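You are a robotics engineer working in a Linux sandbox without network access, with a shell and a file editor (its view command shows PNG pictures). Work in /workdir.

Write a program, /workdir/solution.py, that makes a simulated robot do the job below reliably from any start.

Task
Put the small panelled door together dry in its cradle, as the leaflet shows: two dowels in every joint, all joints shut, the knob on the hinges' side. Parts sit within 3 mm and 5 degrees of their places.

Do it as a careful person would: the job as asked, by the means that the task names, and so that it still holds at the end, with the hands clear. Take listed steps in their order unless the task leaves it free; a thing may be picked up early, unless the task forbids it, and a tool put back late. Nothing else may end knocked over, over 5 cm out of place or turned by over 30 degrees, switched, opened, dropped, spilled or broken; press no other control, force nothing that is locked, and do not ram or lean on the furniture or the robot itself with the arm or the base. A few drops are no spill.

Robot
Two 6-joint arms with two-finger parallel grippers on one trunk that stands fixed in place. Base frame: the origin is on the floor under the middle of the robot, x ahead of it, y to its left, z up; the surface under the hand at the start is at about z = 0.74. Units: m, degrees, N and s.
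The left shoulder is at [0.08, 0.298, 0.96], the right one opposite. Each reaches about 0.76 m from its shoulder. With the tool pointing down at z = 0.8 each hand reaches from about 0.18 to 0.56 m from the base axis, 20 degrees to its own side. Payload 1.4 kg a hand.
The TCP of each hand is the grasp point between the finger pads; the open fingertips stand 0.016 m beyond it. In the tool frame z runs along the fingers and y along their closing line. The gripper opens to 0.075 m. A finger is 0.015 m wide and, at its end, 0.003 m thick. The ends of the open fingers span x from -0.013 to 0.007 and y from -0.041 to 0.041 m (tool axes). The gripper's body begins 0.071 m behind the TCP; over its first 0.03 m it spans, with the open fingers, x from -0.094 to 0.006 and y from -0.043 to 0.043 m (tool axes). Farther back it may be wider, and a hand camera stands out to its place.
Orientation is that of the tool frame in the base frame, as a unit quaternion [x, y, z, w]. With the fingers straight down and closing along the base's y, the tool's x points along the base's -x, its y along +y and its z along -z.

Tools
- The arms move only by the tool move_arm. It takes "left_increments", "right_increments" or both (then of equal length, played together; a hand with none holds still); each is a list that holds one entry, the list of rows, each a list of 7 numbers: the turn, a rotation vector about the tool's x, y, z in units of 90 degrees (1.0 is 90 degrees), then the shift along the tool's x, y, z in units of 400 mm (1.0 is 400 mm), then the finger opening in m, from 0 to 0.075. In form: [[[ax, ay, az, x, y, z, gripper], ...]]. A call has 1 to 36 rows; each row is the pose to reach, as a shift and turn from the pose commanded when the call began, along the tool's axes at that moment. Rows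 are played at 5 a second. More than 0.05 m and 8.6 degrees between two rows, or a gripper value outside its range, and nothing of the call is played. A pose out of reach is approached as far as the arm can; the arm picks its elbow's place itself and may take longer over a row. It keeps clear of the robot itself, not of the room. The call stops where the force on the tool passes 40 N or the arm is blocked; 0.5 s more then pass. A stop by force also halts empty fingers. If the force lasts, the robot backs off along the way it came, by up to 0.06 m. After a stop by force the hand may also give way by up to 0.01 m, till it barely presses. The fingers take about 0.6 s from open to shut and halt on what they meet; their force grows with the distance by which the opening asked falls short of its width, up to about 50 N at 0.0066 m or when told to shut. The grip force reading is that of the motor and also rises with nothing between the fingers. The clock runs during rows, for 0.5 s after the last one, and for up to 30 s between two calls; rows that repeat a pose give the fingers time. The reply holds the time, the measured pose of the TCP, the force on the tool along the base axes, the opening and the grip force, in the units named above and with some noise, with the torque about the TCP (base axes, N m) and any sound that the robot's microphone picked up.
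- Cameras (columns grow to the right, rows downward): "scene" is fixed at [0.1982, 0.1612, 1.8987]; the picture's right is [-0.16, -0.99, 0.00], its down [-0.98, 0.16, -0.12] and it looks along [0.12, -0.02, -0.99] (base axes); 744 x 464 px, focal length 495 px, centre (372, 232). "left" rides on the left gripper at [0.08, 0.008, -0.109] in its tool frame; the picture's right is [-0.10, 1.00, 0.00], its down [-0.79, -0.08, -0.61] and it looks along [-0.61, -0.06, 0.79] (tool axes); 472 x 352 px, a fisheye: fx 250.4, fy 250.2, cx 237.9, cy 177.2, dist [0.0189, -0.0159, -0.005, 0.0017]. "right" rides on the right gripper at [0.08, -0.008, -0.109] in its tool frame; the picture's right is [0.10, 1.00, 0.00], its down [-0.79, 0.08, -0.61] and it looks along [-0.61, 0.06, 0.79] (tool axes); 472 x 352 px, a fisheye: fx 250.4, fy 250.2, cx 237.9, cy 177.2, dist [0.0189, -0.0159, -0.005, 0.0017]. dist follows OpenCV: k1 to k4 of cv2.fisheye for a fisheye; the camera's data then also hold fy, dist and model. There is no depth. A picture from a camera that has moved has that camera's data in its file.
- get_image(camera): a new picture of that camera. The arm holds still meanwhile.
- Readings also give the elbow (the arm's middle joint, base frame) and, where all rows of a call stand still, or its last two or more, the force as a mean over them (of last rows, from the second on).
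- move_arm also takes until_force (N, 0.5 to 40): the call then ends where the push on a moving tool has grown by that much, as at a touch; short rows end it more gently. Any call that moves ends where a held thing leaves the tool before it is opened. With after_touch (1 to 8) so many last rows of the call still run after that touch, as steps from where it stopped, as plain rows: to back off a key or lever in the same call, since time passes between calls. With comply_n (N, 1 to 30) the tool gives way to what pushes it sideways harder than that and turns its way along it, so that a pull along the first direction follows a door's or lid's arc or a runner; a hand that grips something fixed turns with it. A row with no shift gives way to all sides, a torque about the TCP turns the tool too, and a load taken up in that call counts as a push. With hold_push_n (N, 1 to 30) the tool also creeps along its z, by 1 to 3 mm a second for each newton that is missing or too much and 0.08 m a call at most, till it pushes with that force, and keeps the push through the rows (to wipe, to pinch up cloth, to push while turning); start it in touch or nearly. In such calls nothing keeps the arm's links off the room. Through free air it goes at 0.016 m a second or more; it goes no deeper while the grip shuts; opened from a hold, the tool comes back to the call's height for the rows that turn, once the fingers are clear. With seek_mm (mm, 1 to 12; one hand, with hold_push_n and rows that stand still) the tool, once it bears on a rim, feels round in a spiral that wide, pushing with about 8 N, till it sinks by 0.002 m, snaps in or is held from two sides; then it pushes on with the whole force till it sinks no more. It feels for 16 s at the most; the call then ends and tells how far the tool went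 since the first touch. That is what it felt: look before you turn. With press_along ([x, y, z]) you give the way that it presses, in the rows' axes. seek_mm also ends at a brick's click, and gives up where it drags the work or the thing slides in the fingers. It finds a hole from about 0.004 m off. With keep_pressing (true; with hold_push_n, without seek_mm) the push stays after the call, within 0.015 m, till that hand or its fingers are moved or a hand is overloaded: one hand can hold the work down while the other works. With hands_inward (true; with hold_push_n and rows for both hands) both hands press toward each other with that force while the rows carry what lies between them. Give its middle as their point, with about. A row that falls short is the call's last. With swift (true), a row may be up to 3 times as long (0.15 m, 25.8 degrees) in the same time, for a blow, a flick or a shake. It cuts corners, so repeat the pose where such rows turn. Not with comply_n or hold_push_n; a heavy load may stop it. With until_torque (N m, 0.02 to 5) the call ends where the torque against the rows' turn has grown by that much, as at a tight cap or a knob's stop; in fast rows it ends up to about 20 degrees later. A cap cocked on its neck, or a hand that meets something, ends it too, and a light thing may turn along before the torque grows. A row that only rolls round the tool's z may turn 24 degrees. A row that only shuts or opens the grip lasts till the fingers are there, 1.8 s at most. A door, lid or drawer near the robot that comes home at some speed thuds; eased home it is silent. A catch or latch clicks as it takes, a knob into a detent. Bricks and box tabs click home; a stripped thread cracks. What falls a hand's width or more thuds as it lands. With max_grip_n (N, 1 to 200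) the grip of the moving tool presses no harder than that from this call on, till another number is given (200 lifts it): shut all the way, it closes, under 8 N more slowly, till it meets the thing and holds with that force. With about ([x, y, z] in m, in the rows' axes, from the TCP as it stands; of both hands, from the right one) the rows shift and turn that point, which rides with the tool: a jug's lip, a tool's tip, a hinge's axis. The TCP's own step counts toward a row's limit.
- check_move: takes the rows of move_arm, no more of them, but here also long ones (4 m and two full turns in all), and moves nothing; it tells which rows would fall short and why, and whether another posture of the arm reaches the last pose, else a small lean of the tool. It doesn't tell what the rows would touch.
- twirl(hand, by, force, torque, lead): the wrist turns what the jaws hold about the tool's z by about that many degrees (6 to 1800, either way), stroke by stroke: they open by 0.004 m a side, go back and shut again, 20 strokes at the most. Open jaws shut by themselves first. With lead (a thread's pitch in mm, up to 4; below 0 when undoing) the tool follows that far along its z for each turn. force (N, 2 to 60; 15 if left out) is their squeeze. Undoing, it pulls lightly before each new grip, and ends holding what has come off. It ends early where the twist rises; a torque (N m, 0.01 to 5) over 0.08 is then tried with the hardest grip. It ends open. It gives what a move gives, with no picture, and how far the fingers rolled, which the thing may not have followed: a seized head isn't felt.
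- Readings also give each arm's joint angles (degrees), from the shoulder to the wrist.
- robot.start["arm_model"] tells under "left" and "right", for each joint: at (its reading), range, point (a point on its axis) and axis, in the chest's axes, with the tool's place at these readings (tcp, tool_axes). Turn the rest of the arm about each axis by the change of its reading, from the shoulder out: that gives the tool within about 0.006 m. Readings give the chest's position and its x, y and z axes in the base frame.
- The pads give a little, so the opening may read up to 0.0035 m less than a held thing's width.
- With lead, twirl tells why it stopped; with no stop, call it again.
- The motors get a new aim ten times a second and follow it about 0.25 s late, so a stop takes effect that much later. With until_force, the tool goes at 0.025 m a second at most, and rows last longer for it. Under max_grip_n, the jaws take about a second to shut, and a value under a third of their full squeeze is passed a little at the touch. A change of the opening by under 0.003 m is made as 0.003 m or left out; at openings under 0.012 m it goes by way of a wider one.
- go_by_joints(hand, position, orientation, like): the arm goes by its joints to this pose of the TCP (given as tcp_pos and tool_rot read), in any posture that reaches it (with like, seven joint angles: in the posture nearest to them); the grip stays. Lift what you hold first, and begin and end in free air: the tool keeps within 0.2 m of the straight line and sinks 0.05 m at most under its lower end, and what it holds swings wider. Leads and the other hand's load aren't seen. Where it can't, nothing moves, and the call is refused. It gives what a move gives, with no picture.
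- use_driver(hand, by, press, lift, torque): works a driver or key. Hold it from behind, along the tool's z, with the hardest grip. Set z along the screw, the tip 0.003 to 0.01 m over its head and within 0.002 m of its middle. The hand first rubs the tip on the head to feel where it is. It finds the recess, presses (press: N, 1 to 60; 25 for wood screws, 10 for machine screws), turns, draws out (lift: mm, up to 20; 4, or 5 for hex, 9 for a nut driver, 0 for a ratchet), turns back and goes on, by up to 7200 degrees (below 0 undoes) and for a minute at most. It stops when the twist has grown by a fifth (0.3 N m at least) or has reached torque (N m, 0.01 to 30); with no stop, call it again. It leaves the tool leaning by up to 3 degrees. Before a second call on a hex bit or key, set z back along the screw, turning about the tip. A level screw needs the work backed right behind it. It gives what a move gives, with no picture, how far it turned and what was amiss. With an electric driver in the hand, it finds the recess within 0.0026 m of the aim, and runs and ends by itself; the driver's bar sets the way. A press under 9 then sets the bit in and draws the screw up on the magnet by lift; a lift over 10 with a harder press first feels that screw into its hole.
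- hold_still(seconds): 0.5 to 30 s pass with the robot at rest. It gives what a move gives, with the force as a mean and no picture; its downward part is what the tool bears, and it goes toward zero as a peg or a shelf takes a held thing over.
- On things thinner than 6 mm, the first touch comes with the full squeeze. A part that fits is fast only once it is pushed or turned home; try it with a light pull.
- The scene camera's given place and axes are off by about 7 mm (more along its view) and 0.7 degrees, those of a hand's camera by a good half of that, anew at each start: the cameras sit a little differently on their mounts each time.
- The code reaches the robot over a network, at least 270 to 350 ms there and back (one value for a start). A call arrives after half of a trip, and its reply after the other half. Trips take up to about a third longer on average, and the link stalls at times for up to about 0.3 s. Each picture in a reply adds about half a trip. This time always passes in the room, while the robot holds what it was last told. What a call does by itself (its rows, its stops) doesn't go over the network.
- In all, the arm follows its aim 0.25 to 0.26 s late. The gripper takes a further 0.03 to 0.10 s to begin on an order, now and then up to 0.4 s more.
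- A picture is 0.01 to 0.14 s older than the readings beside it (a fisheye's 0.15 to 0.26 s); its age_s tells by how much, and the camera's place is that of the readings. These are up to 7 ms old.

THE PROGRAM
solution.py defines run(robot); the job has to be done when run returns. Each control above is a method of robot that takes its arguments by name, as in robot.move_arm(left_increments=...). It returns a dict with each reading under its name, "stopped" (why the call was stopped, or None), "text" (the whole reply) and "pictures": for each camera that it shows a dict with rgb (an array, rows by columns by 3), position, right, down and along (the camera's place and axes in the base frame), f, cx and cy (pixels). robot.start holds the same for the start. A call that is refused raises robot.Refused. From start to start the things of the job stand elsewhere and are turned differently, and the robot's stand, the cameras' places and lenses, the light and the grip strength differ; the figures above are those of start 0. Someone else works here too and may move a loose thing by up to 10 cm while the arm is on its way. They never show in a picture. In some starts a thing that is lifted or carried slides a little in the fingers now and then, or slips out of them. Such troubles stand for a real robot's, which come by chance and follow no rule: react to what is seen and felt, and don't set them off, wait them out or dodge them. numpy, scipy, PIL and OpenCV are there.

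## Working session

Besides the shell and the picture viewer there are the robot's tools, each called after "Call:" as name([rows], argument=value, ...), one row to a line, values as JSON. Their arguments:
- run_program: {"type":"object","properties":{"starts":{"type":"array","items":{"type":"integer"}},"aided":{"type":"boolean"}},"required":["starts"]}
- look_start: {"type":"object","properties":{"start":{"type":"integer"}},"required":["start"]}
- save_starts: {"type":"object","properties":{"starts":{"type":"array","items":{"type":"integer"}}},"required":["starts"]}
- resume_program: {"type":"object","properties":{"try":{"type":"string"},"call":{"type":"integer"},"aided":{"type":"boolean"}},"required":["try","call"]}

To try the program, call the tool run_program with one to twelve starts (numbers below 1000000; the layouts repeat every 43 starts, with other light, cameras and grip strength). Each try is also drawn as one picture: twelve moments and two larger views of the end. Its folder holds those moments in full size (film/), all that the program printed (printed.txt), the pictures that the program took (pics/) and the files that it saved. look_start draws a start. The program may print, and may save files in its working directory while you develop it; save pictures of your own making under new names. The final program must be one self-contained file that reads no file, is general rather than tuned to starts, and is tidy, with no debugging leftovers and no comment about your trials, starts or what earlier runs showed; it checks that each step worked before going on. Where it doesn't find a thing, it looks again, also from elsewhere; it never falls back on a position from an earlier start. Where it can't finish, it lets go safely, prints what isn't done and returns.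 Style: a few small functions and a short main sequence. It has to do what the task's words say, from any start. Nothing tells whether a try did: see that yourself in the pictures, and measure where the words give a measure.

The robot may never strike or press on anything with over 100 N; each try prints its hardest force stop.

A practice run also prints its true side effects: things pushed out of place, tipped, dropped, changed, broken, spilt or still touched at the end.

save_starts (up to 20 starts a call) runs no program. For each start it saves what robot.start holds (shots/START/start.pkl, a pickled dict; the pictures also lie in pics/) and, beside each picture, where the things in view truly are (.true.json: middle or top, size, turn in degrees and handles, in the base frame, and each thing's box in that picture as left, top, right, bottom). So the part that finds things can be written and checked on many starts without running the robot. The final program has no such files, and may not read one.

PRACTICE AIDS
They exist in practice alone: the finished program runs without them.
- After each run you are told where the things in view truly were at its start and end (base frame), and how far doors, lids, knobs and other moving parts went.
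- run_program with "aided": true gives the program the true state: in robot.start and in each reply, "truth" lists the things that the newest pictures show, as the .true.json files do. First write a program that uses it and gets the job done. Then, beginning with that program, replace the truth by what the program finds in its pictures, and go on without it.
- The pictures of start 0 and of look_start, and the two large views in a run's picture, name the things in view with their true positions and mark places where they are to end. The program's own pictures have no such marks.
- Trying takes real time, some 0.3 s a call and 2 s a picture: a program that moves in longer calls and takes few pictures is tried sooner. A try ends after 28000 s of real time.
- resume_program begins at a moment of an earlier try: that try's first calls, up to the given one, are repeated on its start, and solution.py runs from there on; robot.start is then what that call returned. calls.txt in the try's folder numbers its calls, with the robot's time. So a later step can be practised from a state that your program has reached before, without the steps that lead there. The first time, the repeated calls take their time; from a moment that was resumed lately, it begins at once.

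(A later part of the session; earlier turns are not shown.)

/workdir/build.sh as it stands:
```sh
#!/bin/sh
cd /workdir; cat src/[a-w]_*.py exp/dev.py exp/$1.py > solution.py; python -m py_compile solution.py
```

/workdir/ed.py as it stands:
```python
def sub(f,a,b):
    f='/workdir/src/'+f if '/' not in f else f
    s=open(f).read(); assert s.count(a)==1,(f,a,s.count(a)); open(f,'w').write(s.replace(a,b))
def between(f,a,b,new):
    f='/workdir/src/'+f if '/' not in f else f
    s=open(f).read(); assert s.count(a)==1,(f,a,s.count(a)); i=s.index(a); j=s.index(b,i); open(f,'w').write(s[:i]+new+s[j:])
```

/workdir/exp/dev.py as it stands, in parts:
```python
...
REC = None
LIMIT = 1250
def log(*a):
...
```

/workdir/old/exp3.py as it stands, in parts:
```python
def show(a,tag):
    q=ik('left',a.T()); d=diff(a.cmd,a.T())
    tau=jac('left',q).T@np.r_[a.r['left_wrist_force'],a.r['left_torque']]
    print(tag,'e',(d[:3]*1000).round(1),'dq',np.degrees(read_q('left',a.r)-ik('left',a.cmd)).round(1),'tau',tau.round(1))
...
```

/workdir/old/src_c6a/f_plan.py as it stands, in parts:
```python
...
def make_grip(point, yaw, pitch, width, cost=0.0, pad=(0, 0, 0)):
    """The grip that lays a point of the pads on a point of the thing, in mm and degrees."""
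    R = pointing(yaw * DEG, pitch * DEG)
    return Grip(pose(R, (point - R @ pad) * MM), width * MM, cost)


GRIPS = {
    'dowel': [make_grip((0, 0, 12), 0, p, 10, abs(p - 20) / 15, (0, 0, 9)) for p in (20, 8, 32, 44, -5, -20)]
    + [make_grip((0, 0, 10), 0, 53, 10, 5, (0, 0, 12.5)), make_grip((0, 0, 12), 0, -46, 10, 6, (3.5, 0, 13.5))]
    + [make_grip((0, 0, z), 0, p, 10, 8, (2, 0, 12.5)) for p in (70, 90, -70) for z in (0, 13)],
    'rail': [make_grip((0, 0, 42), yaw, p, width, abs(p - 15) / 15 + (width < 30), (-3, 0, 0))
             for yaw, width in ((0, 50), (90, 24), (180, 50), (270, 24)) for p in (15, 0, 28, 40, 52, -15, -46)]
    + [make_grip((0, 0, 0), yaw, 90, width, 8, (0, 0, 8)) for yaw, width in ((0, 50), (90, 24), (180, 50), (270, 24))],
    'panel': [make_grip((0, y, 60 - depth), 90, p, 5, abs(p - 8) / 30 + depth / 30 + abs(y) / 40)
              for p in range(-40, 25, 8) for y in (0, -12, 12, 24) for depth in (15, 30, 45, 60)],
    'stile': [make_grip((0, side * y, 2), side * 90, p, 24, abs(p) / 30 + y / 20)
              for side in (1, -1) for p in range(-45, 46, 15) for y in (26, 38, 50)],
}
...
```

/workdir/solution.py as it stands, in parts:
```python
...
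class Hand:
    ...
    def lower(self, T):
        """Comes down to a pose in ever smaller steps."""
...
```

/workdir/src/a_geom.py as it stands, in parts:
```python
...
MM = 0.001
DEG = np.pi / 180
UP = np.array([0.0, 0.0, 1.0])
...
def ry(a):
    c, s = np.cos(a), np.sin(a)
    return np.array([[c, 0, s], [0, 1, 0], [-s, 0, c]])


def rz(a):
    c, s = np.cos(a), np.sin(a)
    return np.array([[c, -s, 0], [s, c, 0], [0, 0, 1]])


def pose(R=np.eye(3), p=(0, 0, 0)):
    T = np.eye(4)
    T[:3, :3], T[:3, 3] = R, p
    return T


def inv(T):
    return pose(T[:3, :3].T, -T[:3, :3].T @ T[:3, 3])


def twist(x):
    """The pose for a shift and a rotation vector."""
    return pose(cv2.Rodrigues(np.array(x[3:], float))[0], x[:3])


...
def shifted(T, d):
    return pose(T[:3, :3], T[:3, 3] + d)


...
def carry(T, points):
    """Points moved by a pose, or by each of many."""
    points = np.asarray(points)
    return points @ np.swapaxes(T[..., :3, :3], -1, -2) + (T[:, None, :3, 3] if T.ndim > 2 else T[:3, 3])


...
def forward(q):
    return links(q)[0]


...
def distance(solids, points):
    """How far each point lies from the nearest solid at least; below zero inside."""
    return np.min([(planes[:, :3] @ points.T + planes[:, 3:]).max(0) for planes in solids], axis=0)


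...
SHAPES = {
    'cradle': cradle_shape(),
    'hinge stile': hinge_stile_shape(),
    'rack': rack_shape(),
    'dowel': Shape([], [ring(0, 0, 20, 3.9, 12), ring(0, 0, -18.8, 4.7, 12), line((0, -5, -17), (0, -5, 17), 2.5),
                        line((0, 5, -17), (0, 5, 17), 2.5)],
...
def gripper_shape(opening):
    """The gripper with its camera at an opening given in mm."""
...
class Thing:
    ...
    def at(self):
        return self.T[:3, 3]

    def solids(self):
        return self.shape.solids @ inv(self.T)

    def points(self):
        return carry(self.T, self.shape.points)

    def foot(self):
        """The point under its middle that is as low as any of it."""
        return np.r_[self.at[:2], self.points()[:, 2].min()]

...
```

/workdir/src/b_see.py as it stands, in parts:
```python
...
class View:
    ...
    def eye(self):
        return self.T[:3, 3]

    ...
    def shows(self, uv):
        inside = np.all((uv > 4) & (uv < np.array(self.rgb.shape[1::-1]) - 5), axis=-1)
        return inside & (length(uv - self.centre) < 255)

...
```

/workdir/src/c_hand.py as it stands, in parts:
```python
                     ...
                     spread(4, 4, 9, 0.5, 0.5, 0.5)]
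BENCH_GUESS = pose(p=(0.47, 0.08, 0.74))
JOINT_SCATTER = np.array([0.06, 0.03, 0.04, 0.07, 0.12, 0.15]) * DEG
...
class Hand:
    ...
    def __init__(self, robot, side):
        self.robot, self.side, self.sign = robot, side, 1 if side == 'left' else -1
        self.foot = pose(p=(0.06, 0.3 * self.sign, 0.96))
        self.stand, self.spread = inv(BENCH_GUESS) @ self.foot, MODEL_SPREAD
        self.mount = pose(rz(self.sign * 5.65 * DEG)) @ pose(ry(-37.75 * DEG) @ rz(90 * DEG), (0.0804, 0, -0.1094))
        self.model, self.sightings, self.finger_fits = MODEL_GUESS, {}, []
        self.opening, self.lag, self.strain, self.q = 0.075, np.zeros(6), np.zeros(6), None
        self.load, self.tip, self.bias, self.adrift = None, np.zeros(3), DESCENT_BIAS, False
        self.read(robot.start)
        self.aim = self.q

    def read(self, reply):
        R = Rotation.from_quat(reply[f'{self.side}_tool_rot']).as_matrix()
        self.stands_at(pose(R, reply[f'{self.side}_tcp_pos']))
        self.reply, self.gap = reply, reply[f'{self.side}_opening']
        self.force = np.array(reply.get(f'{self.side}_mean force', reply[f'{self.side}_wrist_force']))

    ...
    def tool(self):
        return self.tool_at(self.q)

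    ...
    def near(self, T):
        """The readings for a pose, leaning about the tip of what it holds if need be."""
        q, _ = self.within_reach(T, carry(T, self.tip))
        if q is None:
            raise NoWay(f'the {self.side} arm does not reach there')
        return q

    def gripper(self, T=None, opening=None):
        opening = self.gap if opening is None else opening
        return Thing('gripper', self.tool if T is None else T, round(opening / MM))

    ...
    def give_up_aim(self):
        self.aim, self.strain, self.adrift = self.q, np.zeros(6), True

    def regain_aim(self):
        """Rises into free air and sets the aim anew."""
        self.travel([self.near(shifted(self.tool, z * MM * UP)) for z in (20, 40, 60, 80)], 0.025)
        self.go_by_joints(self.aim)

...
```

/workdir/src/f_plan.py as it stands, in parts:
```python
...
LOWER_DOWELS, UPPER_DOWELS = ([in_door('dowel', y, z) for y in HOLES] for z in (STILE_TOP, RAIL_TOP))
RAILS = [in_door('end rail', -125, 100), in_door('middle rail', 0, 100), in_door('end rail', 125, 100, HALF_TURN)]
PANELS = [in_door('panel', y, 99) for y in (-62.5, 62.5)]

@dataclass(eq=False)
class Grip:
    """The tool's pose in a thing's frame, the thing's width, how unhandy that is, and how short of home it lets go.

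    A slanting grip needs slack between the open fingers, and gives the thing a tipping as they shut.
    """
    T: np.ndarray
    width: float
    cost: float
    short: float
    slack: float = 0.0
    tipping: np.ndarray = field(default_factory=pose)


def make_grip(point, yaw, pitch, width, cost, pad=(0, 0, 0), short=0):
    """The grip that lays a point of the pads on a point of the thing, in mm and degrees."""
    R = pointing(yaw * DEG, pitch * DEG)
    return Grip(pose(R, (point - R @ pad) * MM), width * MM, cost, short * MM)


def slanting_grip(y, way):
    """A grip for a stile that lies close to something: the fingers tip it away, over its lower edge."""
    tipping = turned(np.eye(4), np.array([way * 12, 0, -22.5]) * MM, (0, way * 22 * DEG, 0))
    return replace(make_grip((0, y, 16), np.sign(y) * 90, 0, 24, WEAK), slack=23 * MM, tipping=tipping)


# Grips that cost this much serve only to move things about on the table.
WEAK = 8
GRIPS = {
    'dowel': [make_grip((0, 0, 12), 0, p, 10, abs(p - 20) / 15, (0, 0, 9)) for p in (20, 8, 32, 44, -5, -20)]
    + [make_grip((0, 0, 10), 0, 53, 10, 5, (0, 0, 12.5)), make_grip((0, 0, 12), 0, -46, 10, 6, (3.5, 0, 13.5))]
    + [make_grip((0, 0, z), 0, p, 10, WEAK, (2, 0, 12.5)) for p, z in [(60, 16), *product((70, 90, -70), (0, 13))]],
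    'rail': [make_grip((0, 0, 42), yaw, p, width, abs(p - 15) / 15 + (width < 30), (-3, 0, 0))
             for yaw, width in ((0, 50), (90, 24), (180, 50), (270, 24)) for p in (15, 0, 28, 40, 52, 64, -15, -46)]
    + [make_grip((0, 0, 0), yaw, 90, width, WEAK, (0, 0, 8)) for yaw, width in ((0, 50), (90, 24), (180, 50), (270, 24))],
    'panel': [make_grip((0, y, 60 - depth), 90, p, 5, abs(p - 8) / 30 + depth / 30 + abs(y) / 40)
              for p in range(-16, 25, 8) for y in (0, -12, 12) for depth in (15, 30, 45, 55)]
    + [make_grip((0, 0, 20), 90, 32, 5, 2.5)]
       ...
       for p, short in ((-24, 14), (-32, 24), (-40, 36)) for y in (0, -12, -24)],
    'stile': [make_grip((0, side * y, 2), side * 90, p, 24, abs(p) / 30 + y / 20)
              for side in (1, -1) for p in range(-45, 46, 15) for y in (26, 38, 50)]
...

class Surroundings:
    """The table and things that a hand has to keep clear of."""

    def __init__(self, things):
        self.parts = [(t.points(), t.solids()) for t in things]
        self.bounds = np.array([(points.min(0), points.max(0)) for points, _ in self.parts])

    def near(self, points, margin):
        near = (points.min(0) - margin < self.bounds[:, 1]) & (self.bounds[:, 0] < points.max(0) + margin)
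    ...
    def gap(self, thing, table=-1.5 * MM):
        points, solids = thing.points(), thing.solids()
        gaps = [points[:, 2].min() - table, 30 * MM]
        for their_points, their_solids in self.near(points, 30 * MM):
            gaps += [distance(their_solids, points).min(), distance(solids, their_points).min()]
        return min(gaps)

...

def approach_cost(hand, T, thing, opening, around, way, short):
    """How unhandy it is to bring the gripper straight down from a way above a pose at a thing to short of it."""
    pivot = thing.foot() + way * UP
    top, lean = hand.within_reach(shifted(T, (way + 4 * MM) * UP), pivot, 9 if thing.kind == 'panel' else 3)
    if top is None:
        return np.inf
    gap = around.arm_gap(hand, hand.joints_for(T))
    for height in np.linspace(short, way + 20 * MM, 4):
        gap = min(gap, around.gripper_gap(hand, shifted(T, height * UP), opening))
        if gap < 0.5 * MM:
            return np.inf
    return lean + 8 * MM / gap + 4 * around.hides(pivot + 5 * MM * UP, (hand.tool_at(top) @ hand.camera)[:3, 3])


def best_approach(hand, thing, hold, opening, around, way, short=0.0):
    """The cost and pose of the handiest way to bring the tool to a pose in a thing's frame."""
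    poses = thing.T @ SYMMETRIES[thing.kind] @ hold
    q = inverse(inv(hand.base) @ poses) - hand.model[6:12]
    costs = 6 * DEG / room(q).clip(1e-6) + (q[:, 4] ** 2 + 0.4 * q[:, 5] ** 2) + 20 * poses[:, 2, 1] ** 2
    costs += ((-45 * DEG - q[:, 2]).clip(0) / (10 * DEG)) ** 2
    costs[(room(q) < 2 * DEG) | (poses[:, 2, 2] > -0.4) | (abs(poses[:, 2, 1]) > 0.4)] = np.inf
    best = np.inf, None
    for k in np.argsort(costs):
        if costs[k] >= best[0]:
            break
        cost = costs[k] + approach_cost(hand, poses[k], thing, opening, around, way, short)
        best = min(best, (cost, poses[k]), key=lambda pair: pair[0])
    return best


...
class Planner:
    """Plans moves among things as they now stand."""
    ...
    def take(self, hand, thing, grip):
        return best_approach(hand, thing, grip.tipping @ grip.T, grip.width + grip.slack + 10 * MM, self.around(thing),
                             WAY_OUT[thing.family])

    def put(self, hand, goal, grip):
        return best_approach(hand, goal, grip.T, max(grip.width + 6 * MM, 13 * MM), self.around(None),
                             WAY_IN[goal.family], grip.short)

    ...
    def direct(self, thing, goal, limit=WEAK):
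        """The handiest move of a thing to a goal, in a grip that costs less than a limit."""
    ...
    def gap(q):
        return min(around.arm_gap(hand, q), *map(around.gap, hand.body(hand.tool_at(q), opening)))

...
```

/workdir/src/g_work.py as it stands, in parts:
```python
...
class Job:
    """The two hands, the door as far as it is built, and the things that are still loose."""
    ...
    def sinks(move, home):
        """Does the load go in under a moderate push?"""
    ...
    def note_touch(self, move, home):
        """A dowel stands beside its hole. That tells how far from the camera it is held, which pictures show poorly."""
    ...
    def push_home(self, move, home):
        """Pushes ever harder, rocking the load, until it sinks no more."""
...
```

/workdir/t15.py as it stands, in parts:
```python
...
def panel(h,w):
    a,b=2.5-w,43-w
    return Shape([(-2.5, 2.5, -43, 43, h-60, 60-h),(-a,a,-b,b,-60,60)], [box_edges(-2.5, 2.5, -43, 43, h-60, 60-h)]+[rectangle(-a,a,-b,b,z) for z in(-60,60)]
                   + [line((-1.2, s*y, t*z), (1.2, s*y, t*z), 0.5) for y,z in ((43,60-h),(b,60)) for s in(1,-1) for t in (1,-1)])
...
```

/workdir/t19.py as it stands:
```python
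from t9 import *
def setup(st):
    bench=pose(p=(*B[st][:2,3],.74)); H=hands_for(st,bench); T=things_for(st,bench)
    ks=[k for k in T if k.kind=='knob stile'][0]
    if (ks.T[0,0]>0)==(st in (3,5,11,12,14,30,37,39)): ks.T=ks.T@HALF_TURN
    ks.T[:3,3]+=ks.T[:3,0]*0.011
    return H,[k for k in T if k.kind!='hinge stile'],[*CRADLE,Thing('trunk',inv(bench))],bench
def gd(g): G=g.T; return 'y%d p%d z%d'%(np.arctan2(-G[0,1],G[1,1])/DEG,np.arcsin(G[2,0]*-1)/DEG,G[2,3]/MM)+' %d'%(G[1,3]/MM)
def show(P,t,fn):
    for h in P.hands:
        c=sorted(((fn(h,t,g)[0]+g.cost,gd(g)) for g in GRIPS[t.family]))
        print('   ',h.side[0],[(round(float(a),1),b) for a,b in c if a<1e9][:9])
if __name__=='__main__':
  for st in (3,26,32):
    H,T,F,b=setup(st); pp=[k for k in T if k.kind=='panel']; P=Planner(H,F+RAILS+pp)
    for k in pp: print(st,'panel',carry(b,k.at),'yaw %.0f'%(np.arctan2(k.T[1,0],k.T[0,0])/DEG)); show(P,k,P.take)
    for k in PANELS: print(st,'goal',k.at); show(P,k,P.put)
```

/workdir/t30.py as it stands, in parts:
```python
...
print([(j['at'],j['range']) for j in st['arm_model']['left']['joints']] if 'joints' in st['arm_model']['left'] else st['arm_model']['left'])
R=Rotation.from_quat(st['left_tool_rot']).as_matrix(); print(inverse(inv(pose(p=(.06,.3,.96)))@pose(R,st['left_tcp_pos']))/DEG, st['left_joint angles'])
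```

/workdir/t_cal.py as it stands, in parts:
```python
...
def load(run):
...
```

```bash
cd /workdir && cat > t32.py <<'EOF'
from t19 import *
G=[make_grip((0, y, 60-d), 90, p, 5, 0, short=s) for p,s,d in [(24,0,15),(24,0,30),(24,0,45),(32,0,30),(32,0,40),(40,0,40),(40,0,50),(-24,14,18),(-32,24,18),(-40,36,18)] for y in (-24,-12,0,12,24)]
H,T,F,b=setup(32); pp=[k for k in T if k.kind=='panel']; P=Planner(H,F+RAILS+pp); h=H[1]
for g in G:
    print(gd(g)[4:].ljust(14),*['%5.0f'%P.take(h,k,g)[0] for k in pp],'|',*['%5.0f'%P.put(h,k,g)[0] for k in PANELS])
print(P.take(h,pp[1],G[12])[1].round(2), P.put(h,PANELS[0],G[12])[1].round(2))
EOF
OMP_NUM_THREADS=1 python t32.py
```

```text
p24 z45 -24      inf     0 |    16   inf
p24 z45 -12      inf     0 |    10   inf
p24 z45 0        inf     0 |    10   inf
p24 z45 12       inf     0 |    12   inf
p24 z45 24       inf     1 |   inf   inf
p24 z30 -24      inf     0 |   inf   inf
p24 z30 -12      inf     0 |    10   inf
p24 z30 0        inf     0 |     9   inf
p24 z30 12       inf     0 |    13   inf
p24 z30 24       inf     1 |   inf   inf
p24 z15 -24        7     0 |   inf   inf
p24 z15 -12      inf     0 |   inf   inf
p24 z15 0        inf     0 |     8   inf
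p24 z15 12       inf     1 |   inf   inf
p24 z15 24       inf     1 |   inf   inf
p32 z30 -24        5     0 |   inf   inf
p32 z30 -12      inf     0 |    14   inf
p32 z30 0        inf     0 |     8   inf
p32 z30 12       inf     0 |     8   inf
p32 z30 24       inf     1 |   inf   inf
p32 z20 -24      inf     0 |   inf   inf
p32 z20 -12      inf     0 |   inf   inf
p32 z20 0        inf     0 |     7   inf
p32 z20 12       inf     0 |     8   inf
p32 z20 24       inf     1 |   inf   inf
p39 z20 -24      inf     1 |   inf   inf
p39 z20 -12      inf     1 |   inf   inf
p39 z20 0        inf     1 |   inf   inf
p39 z20 12       inf     1 |     6    11
p39 z20 24       inf     0 |   inf   inf
p39 z10 -24      inf     1 |   inf   inf
p39 z10 -12      inf     1 |   inf   inf
p39 z10 0        inf     1 |   inf   inf
p39 z10 12       inf     1 |    10   inf
p39 z10 24       inf     0 |   inf   inf
p-24 z42 -24     inf   inf |    15    20
p-24 z42 -12     inf   inf |     8    12
p-24 z42 0       inf   inf |    18    20
p-24 z42 12      inf   inf |   inf   inf
p-24 z42 24      inf   inf |   inf   inf
p-32 z42 -24     inf   inf |   inf   inf
p-32 z42 -12     inf   inf |     6     8
p-32 z42 0       inf   inf |     7     8
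p-32 z42 12      inf   inf |     9     9
p-32 z42 24      inf   inf |   inf   inf
p-39 z42 -24     inf   inf |     4     6
p-39 z42 -12     inf   inf |     4     4
p-39 z42 0       inf   inf |     4     4
p-39 z42 12      inf   inf |     5     4
p-39 z42 24      inf   inf |     6     4
[[-0.19 -0.98  0.08 -0.2 ]
 [-0.89  0.21  0.4   0.18]
 [-0.41  0.   -0.91  0.08]
 [ 0.    0.    0.    1.  ]] [[-0.   -1.    0.    0.  ]
 [-0.91  0.    0.41 -0.06]
 [-0.41  0.   -0.91  0.11]
 [ 0.    0.    0.    1.  ]]
```

```bash
cd /workdir && cat > t32.py <<'EOF'
from t19 import *
pan=Thing('panel',np.eye(4))
def selfgap(g):
    s=gripper_shape(5).solids[6:]@inv(g.T); return distance(s,pan.points()).min()/MM
def minshort(g):
    S=Surroundings(RAILS); 
    for s in range(0,60,2):
        T=shifted(PANELS[0].T@g.T,s*MM*UP)
        if S.gap(Thing('gripper',T,13))>2.5*MM: return s
    return 99
for p in range(-40,41,8):
    print('p%3d'%p,' | '.join(' '.join('%2d/%-3d'%(minshort(g),selfgap(g)) for y in (-24,-12,0,12,24) for g in [make_grip((0,y,60-d),90,p,5,0)]) for d in (15,30,42,55)))
EOF
OMP_NUM_THREADS=1 python t32.py
```

```text
p-40 26/12  24/19  24/27  26/35  26/43  | 40/0   38/8   40/16  40/23  42/31  | 52/-8  50/0   52/6   52/14  54/22  | 99/-17 99/-10 99/-3  99/5   99/13 
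p-32 26/18  16/24  18/31  22/37  24/43  | 40/5   32/12  34/18  36/24  40/31  | 52/-4  44/1   46/8   48/14  52/20  | 99/-15 56/-9  58/-2  99/3   99/9  
p-24 26/25  10/30  14/35  20/40  24/45  | 42/11  24/16  28/21  34/26  38/31  | 54/0   36/5   40/10  46/15  50/20  | 99/-11 50/-6  54/-1  99/3   99/8  
p-16  0/33   2/36   8/40  16/43  22/46  | 10/19  18/22  24/25  32/28  36/32  | 22/7   30/10  36/14  44/17  48/20  | 36/-5  42/-1  48/1   56/4   99/8  
p -8  0/41   0/43   4/45  12/46  20/48  |  0/27   8/28  18/30  28/32  36/33  | 12/15  20/16  30/18  40/20  48/21  | 24/2   34/4   44/5   52/7   99/9  
p  0  0/51   0/51   0/51   8/51  20/51  |  0/36   0/36  12/36  24/36  36/36  |  0/24  12/24  24/24  36/24  48/24  | 12/11  24/11  36/11  48/11  99/11 
p  8  0/48   0/46   0/45   4/44  20/43  |  0/33   0/32   2/30  18/30  34/30  | 10/21   0/20  14/20  30/20  46/20  | 22/9   12/8   28/8   44/8   99/8  
p 16  0/46   0/43   0/40   0/38  20/38  | 14/32   0/28   0/25  12/25  36/26  | 26/20   0/17   2/16  24/16  48/16  | 40/8    0/5   16/6   38/5   99/5  
p 24  4/45   0/40   0/35   0/33  20/32  | 20/31   0/26   0/21   4/21  34/20  | 32/20   6/15   0/11  16/12  46/11  | 44/8   18/3    0/2   30/2   99/1  
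p 32  8/43   0/37   0/31   0/28  22/27  | 22/31   4/24   0/18   0/16  36/17  | 34/20  16/14   0/8    0/8   48/7   | 48/9   30/3   10/-1  10/0   99/-1 
p 40 12/43   0/35   0/27   0/22  26/23  | 26/31  10/23   0/16   0/13  40/11  | 38/22  22/14   8/6    0/3   52/3   | 52/12  36/4   22/-3   8/-5  99/-5 
```

```bash
cd /workdir && cat > /tmp/e3.py <<'EOF'
import sys; sys.path.insert(0,'/workdir')
from ed import *
f='src/f_plan.py'
s=open(f).read()
i=s.index('class Surroundings:'); j=s.index('def approach_cost(')
sur=s[i:j]; s=s[:i]+s[j:]
k=s.index('@dataclass(eq=False)\nclass Grip:')
s=s[:k]+sur+s[k:]
open(f,'w').write(s)
sub(f, "    short: float\n", "    short: float = 0.0\n")
sub(f, "def make_grip(point, yaw, pitch, width, cost, pad=(0, 0, 0), short=0):", "def make_grip(point, yaw, pitch, width, cost, pad=(0, 0, 0)):")
sub(f, "width * MM, cost, short * MM)\n", '''width * MM, cost)


def panel_grips():
    """Grips for a panel. One that would meet the rails lets it go early, to slide down the rest of its grooves."""
    rails = Surroundings(RAILS)
    for pitch, y, depth in product(range(-40, 41, 8), range(-24, 25, 12), (15, 30, 42, 55)):
        grip = make_grip((0, y, 60 - depth), 90, pitch, 5, abs(pitch - 8) / 30 + depth / 30 + abs(y) / 40)
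        if distance(gripper_shape(5).solids[6:] @ inv(grip.T), SHAPES['panel'].points).min() > 1.5 * MM:
            for short in (0, 10, 18, 26, 34):
                if rails.gap(Thing('gripper', shifted(PANELS[0].T @ grip.T, short * MM * UP), 13)) > 2.5 * MM:
                    yield replace(grip, cost=grip.cost + (2 + short / 15) * bool(short), short=short * MM)
                    break
''')
between(f, "    'panel': [make_grip((0, y, 60 - depth)", "    'stile': [make_grip", "    'panel': list(panel_grips()),\n")
between(f, "    'rail': [make_grip((0, 0, 42)", "    'panel': list(", '''    'rail': [make_grip((0, 0, 42), yaw, p, width, abs(p - 15) / 15 + (width < 30), (-3, 0, 0))
             for yaw, width in RAIL_SIDES for p in (15, 0, 28, 40, 52, 64, -15, -46)]
    + [make_grip((0, 0, z), yaw, p, width, WEAK, (x, 0, 8)) for yaw, width in RAIL_SIDES
       for p, x, z in ((90, 0, 0), (64, -3, 42), (70, -3, 42), (0, 5, 44), (0, 11, 44))],
''')
sub(f, "WEAK = 8\n", "WEAK = 8\nRAIL_SIDES = ((0, 50), (90, 24), (180, 50), (270, 24))\n")
sub(f, "(poses[:, 2, 2] > -0.4)", "(poses[:, 2, 2] > -0.3)")
EOF
python /tmp/e3.py && ./build.sh all && cat lib.py | head -20; (OMP_NUM_THREADS=1 timeout 560 python t11.py 9 26 36 38 0 13 > /tmp/d1.txt 2>&1 & OMP_NUM_THREADS=1 timeout 560 python t11.py 32 41 3 18 28 > /tmp/d2.txt 2>&1; wait); cat /tmp/d1.txt /tmp/d2.txt
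```

```text
import glob,pickle,json,sys,time
for f in sorted(glob.glob('/workdir/src/[a-w]_*.py')): exec(compile(open(f).read(),f,'exec'))
np.set_printoptions(precision=2,suppress=True,linewidth=180)
def save(name,ims,cols=2,s=1.0):
    ims=[cv2.resize(i,None,fx=s,fy=s,interpolation=cv2.INTER_CUBIC if s>=1 else cv2.INTER_AREA) for i in ims]
    H=max(i.shape[0] for i in ims); W=max(i.shape[1] for i in ims)
    ims=[cv2.copyMakeBorder(i,0,H-i.shape[0],0,W-i.shape[1],0) for i in ims]
    while len(ims)%cols: ims.append(ims[0]*0)
    cv2.imwrite('/workdir/v/'+name+'.png',np.vstack([np.hstack(ims[i:i+cols]) for i in range(0,len(ims),cols)])[...,::-1])
def mkview(d):
    v=View.__new__(View); v.__dict__=dict(d); v.gripper=d['gripper'] and Thing('gripper',*d['gripper']); return v
def overlay(v,things,s=2,col=(255,0,0),others=None):
    im=cv2.resize(v.rgb,None,fx=s,fy=s,interpolation=cv2.INTER_CUBIC)
    for t in things:
        e=v.open_edges(t,[o for o in (others or things) if o.kind!='gripper'])
        for u in v.project(carry(t.T,e[:,:3])): cv2.circle(im,tuple((((u+.5)*s-.5)*16).astype(int)),10,col,-1,shift=4)
    return im
UNIT=np.array([MM]*3+[DEG]*3)
def log(*a): print(*a)
def cut(v,point,r=60,s=3,things=(),others=None):
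 9 0.55  0.17 L5 L6 R9 L3 L3 R6 | L8 L5 ~eL10 L1 | L12(p+40d30) L12(p+24d55) | R6 L5 L10 ~dR1 L4 | L8(p-30d20) 27s
26 0.55  0.12 L9 R8 L4 L5 R6 R6 | L2 L3 R3 | L12(p+40d15) L11(p+40d30) | L4 L4 R5 R12 | L9(p+45d20) 22s
36 0.56  0.13 L5 R9 R6 R6 L3 L3 | L4 L3 L9 | L13(p-40d15) L12(p+24d55) | L4 R5 L8 ~dR1 L4 | L18(p+45d20) 28s
38 0.55  0.12 L5 R6 R6 R5 L5 L6 | L3 L1 ~eL5 L3 | L13(p+40d30) L10(p+40d42) | R5 L6 R12 ~dR1 L4 | L9(p+45d20) 26s
 0 0.51  0.22 L6 L4 L4 L3 L3 L3 | L2 L1 L1 | L7(p+32d30) L9(p+24d55) | L3 L3 L6 ~dR1 L4 | L6(p+15d20) 34s
13 0.49  0.06 R4 L3 L7 R5 L3 L5 | L2 L2 L6 | L7(p+40d30) L5(p+32d15) | R4 R4 ~dR1 L3 | L6(p+30d20) 23s
32 0.55 -0.09 R3 R6 R6 R3 L3 R5 | R6 L2 ~eL3 R1 | R13(p+40d15) R9(p+40d30) | R15 R4 R6 R6 | R7(p-30d20) 21s
41 0.41  0.02 R3 L7 R3 R3 R3 L3 | R6 R1 ~mL14 L1 | L4(p+16d15) L4(p+24d15) | R3 L3 R4 R5 | L5(p+30d20) 30s
 3 0.55  0.07 R6 L3 R5 L3 L3 L3 | L5 L1 ~eL1 R2 | L15(p-40d15) L9(p+40d30) | L4 R5 R8 !!no dowel is within reach[[137.0, -49.0, 20.0]][114] | ~kR5(p-0d20) L6(p-30d20) 55s
18 0.50  0.07 R13 L10 L3 R5 L3 L3 | L2 L2 R4 | L7(p+40d15) L5(p+32d30) | R3 R4 L6 R9 | L6(p+30d20) 20s
28 0.50  0.18 L5 L7 L5 L5 L3 L3 | L5 L4 L2 | L5(p+32d30) L6(p+24d55) | L3 R5 L6 ~dR1 L4 | L6(p+15d20) 27s
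```

```bash
cd /workdir && cat > /tmp/e4.py <<'EOF'
import sys; sys.path.insert(0,'/workdir')
from ed import *
f='src/f_plan.py'
between(f, "def panel_grips():", "def slanting_grip(", '''def panel_grips():
    """Grips for a panel, the better if its lower corner shows. One that would meet the rails lets it slide the last bit."""
    rails = Surroundings(RAILS)
    for pitch, y, depth in product(range(-40, 41, 8), range(-24, 25, 12), (15, 30, 42, 55)):
        grip = make_grip((0, y, 60 - depth), 90, pitch, 5, abs(pitch - 8) / 30 + depth / 30 + abs(y) / 40)
        _, down, along = carry(inv(grip.T @ CAMERA_MOUNT), (0, -43 * MM, -60 * MM))
        grip.cost += max(0, np.arctan2(-down, along) / DEG - 36) / 2
        if distance(gripper_shape(5).solids[6:] @ inv(grip.T), SHAPES['panel'].points).min() > 1.5 * MM:
            for short in (0, 10, 18, 26, 34):
                if rails.gap(Thing('gripper', shifted(PANELS[0].T @ grip.T, short * MM * UP), 13)) > 2.5 * MM:
                    yield replace(grip, cost=grip.cost + (2 + short / 15) * bool(short), short=short * MM)
                    break


''')
f='src/c_hand.py'
sub(f, "        self.mount = pose(rz(self.sign * 5.65 * DEG)) @ pose(ry(-37.75 * DEG) @ rz(90 * DEG), (0.0804, 0, -0.1094))\n", "        self.mount = pose(rz(self.sign * 5.65 * DEG)) @ CAMERA_MOUNT\n")
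sub(f, "BENCH_GUESS =", "CAMERA_MOUNT = pose(ry(-37.75 * DEG) @ rz(90 * DEG), (0.0804, 0, -0.1094))\nBENCH_GUESS =")
EOF
python /tmp/e4.py && ./build.sh all && cat > /tmp/b.py <<'EOF'
import os,sys; os.chdir('/workdir'); sys.path.insert(0,'.')
from t19 import *
print(len(GRIPS['panel']))
for p,d in ((8,15),(24,15),(24,42),(32,42),(40,30),(-40,15)):
    g=make_grip((0,0,60-d),90,p,5,0); _,down,along=carry(inv(g.T@CAMERA_MOUNT),(0,-.043,-.06)); print(p,d,np.arctan2(-down,along)/DEG)
EOF
python /tmp/b.py; (OMP_NUM_THREADS=1 timeout 560 python t11.py 9 26 36 38 0 13 > /tmp/d1.txt 2>&1 & OMP_NUM_THREADS=1 timeout 560 python t11.py 32 3 18 28 19 21 > /tmp/d2.txt 2>&1; wait); cat /tmp/d1.txt /tmp/d2.txt | cut -d'|' -f3
```

```text
134
8 15 31.365724874403387
24 15 38.23493596222586
24 42 34.45561916720669
32 42 36.7748325248732
40 30 41.694205245589515
-40 15 9.889945076032001
 L12(p-40d15) L12(p+24d55) 
 L13(p-40d15) L11(p+24d42) 
 L13(p-40d15) L12(p+24d55) 
 L13(p-40d15) L11(p+24d42) 
 L7(p+24d55) L9(p+24d55) 
 L10(p+32d42) L5(p+24d42) 
 R11(p+24d42) L15(p-40d15) 
 L15(p-40d15) L12(p+24d42) 
 L10(p+32d42) L5(p+24d42) 
 L6(p+24d42) L6(p+24d55) 
 L3(p+8d15) L4(p+24d15) 
 L3(p+8d15) L4(p+16d15) 
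```

```bash
cd /workdir && sed -i 's/^LIMIT = 1250/LIMIT = 1400/' exp/dev.py && ./build.sh all && cp -r src old/src_c10a
grep -n "def sinks" -A14 solution.py; grep -c "" solution.py
```

```text
1715:    def sinks(move, home):
1716-        """Does the load go in under a moderate push?"""
1717-        hand, way = move.hand, WAY_IN[move.goal.family]
1718-        touch = hand.press(home, 7)
1719-        if touch < way - 6 * MM:
1720-            return True
1721-        if move.goal.kind == 'dowel':
1722-            return touch < way + 2.5 * MM and hand.press(home, 13, sways(move)) < max(touch - 2.5 * MM, way - 6 * MM)
1723-        return any(hand.press(home, force, sways(move)) < way - 3 * MM for force in (13, 16, 19))
1724-
1725-    def note_touch(self, move, home):
1726-        """A dowel stands beside its hole. That tells how far from the camera it is held, which pictures show poorly."""
1727-        hand = move.hand
1728-        hand.press(home, 3)
1729-        view = self.door_picture(hand)[0]
1984
```

```bash
cd /workdir && cat > t33.py <<'EOF'
from t19 import *
H,T,F,b=setup(0); h=H[0]
class Mock:
    Refused=KeyError
    def __init__(s): s.cmd=h.foot@forward(h.q); s.floor=-9
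    def reply(s):
        T=s.cmd
        if getattr(s,'stuck',None) is not None: T=s.stuck
        return {'left_tool_rot':Rotation.from_matrix(T[:3,:3]).as_quat(),'left_tcp_pos':T[:3,3],'left_opening':.009,'left_wrist_force':[0,0,0],'stopped':None}
    def move_arm(s,left_increments):
        rows=np.array(left_increments[0]); print('rows',len(rows))
        r=rows[-1]; s.cmd=s.cmd@twist(np.r_[r[3:6]*.4,r[:3]*90*DEG]); return s.reply()
    def go_by_joints(s,hand,position,orientation): s.cmd=pose(Rotation.from_quat(orientation).as_matrix(),position); return s.reply()
h.robot=m=Mock()
P=Planner(H,F+T); mv=P.direct([t for t in T if t.kind=='dowel' and t.at[1]>0][0],LOWER_DOWELS[3]); print(mv.hand.side)
h.go_by_joints(h.near(shifted(mv.start,.04*UP))); h.lower(mv.start)
h.load=Thing('dowel',inv(mv.start)@mv.thing.T); h.tip=carry(inv(mv.end),mv.goal.foot()); h.opening=0
h.go_by_joints(h.near(shifted(mv.end,.02*UP))); m.stuck=m.cmd
job=Job.__new__(Job)
print(job.sinks(mv,mv.end))
class V: pass
v=V(); v.gripper=h.gripper(shifted(h.tool,.002*UP)); v.eye=(v.gripper.T@h.camera)[:3,3]
job.door_picture=lambda hand:(v,None)
t0=h.load.T.copy(); job.note_touch(mv,mv.end); print((h.tool@h.load.T-h.tool@t0)[:3,3]/MM)
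job.push_home(mv,mv.end); m.stuck=None
h.give_up_aim(); h.regain_aim(); print(h.adrift)
EOF
OMP_NUM_THREADS=1 python t33.py 2>&1 | cut -c1-150
```

```text
Traceback (most recent call last):
  File "/workdir/t33.py", line 15, in <module>
    P=Planner(H,F+T); mv=P.direct([t for t in T if t.kind=='dowel' and t.at[1]>0][0],LOWER_DOWELS[3]); print(mv.hand.side)
                                  ~~~~~~~~~~~~~~~~~~~~~~~~~~~~~~~~~~~~~~~~~~~~~~~^^^
IndexError: list index out of range
```

```bash
cd /workdir && sed -i "s/mv=P.direct(\[t for t in T if t.kind=='dowel' and t.at\[1\]>0\]\[0\],LOWER_DOWELS\[3\])/dw=Thing('dowel',pose(p=(-.1,.1,.02))); mv=P.direct(dw,LOWER_DOWELS[3])/; s/P=Planner(H,F+T)/P=Planner(H[:1],F)/" t33.py && OMP_NUM_THREADS=1 python t33.py 2>&1 | cut -c1-150
```

```text
left
rows 3
      steer 31.980639205019926 [-1.   -0.06 -2.28] [0.  0.4 0.  0.  0.  0. ]
rows 2
      steer 25.980639205019926 [-0.52 -0.03 -1.14] [ 0.   0.2  0.  -0.  -0.  -0. ]
rows 3
      steer 13.980639205019926 [-0.28 -0.02 -0.57] [-0.   0.1  0.   0.   0.   0. ]
rows 2
      steer 8 [-0.15 -0.01 -0.29] [ 0.    0.05 -0.    0.   -0.   -0.  ]
rows 2
      steer 4 [-0.07 -0.   -0.14] [ 0.    0.02 -0.    0.   -0.   -0.  ]
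rows 2
      steer 1.5 [-0.04 -0.   -0.07] [-0.    0.01 -0.    0.    0.    0.  ]
rows 2
      steer 0 [-0.02 -0.   -0.04] [ 0.    0.01  0.    0.   -0.   -0.  ]
rows 7
  press 7 0 [ 2.22  1.56 21.92] [-0.07 -0.4   0.24] [0 0 0]
rows 19
  press 13 12 [ 2.5   1.52 22.2 ] [-0.08 -0.46  0.24] [0 0 0]
False
rows 7
  press 3 0 [ 1.07  1.75 20.81] [-0.03 -0.16  0.24] [0 0 0]
  touch [2.5  1.52 4.2 ] -0.7 4.0
[ 2.69 -0.91 -2.82]
rows 20
  press 16 12 [ 2.5   1.52 22.2 ] [-0.08 -0.46  0.24] [0 0 0]
rows 21
  press 19 12 [ 2.5   1.52 22.2 ] [-0.08 -0.46  0.24] [0 0 0]
rows 21
  press 22 12 [ 2.5   1.52 22.2 ] [-0.08 -0.46  0.24] [0 0 0]
rows 21
  press 25 12 [ 2.5   1.52 22.2 ] [-0.08 -0.46  0.24] [0 0 0]
rows 21
  press 25 12 [ 2.5   1.52 22.2 ] [-0.08 -0.46  0.24] [0 0 0]
rows 21
  press 25 12 [ 2.5   1.52 22.2 ] [-0.08 -0.46  0.24] [0 0 0]
rows 7
  press 0 0 [ 0.21  1.89 19.98] [-0.    0.02  0.24] [0 0 0]
rows 6
False
```

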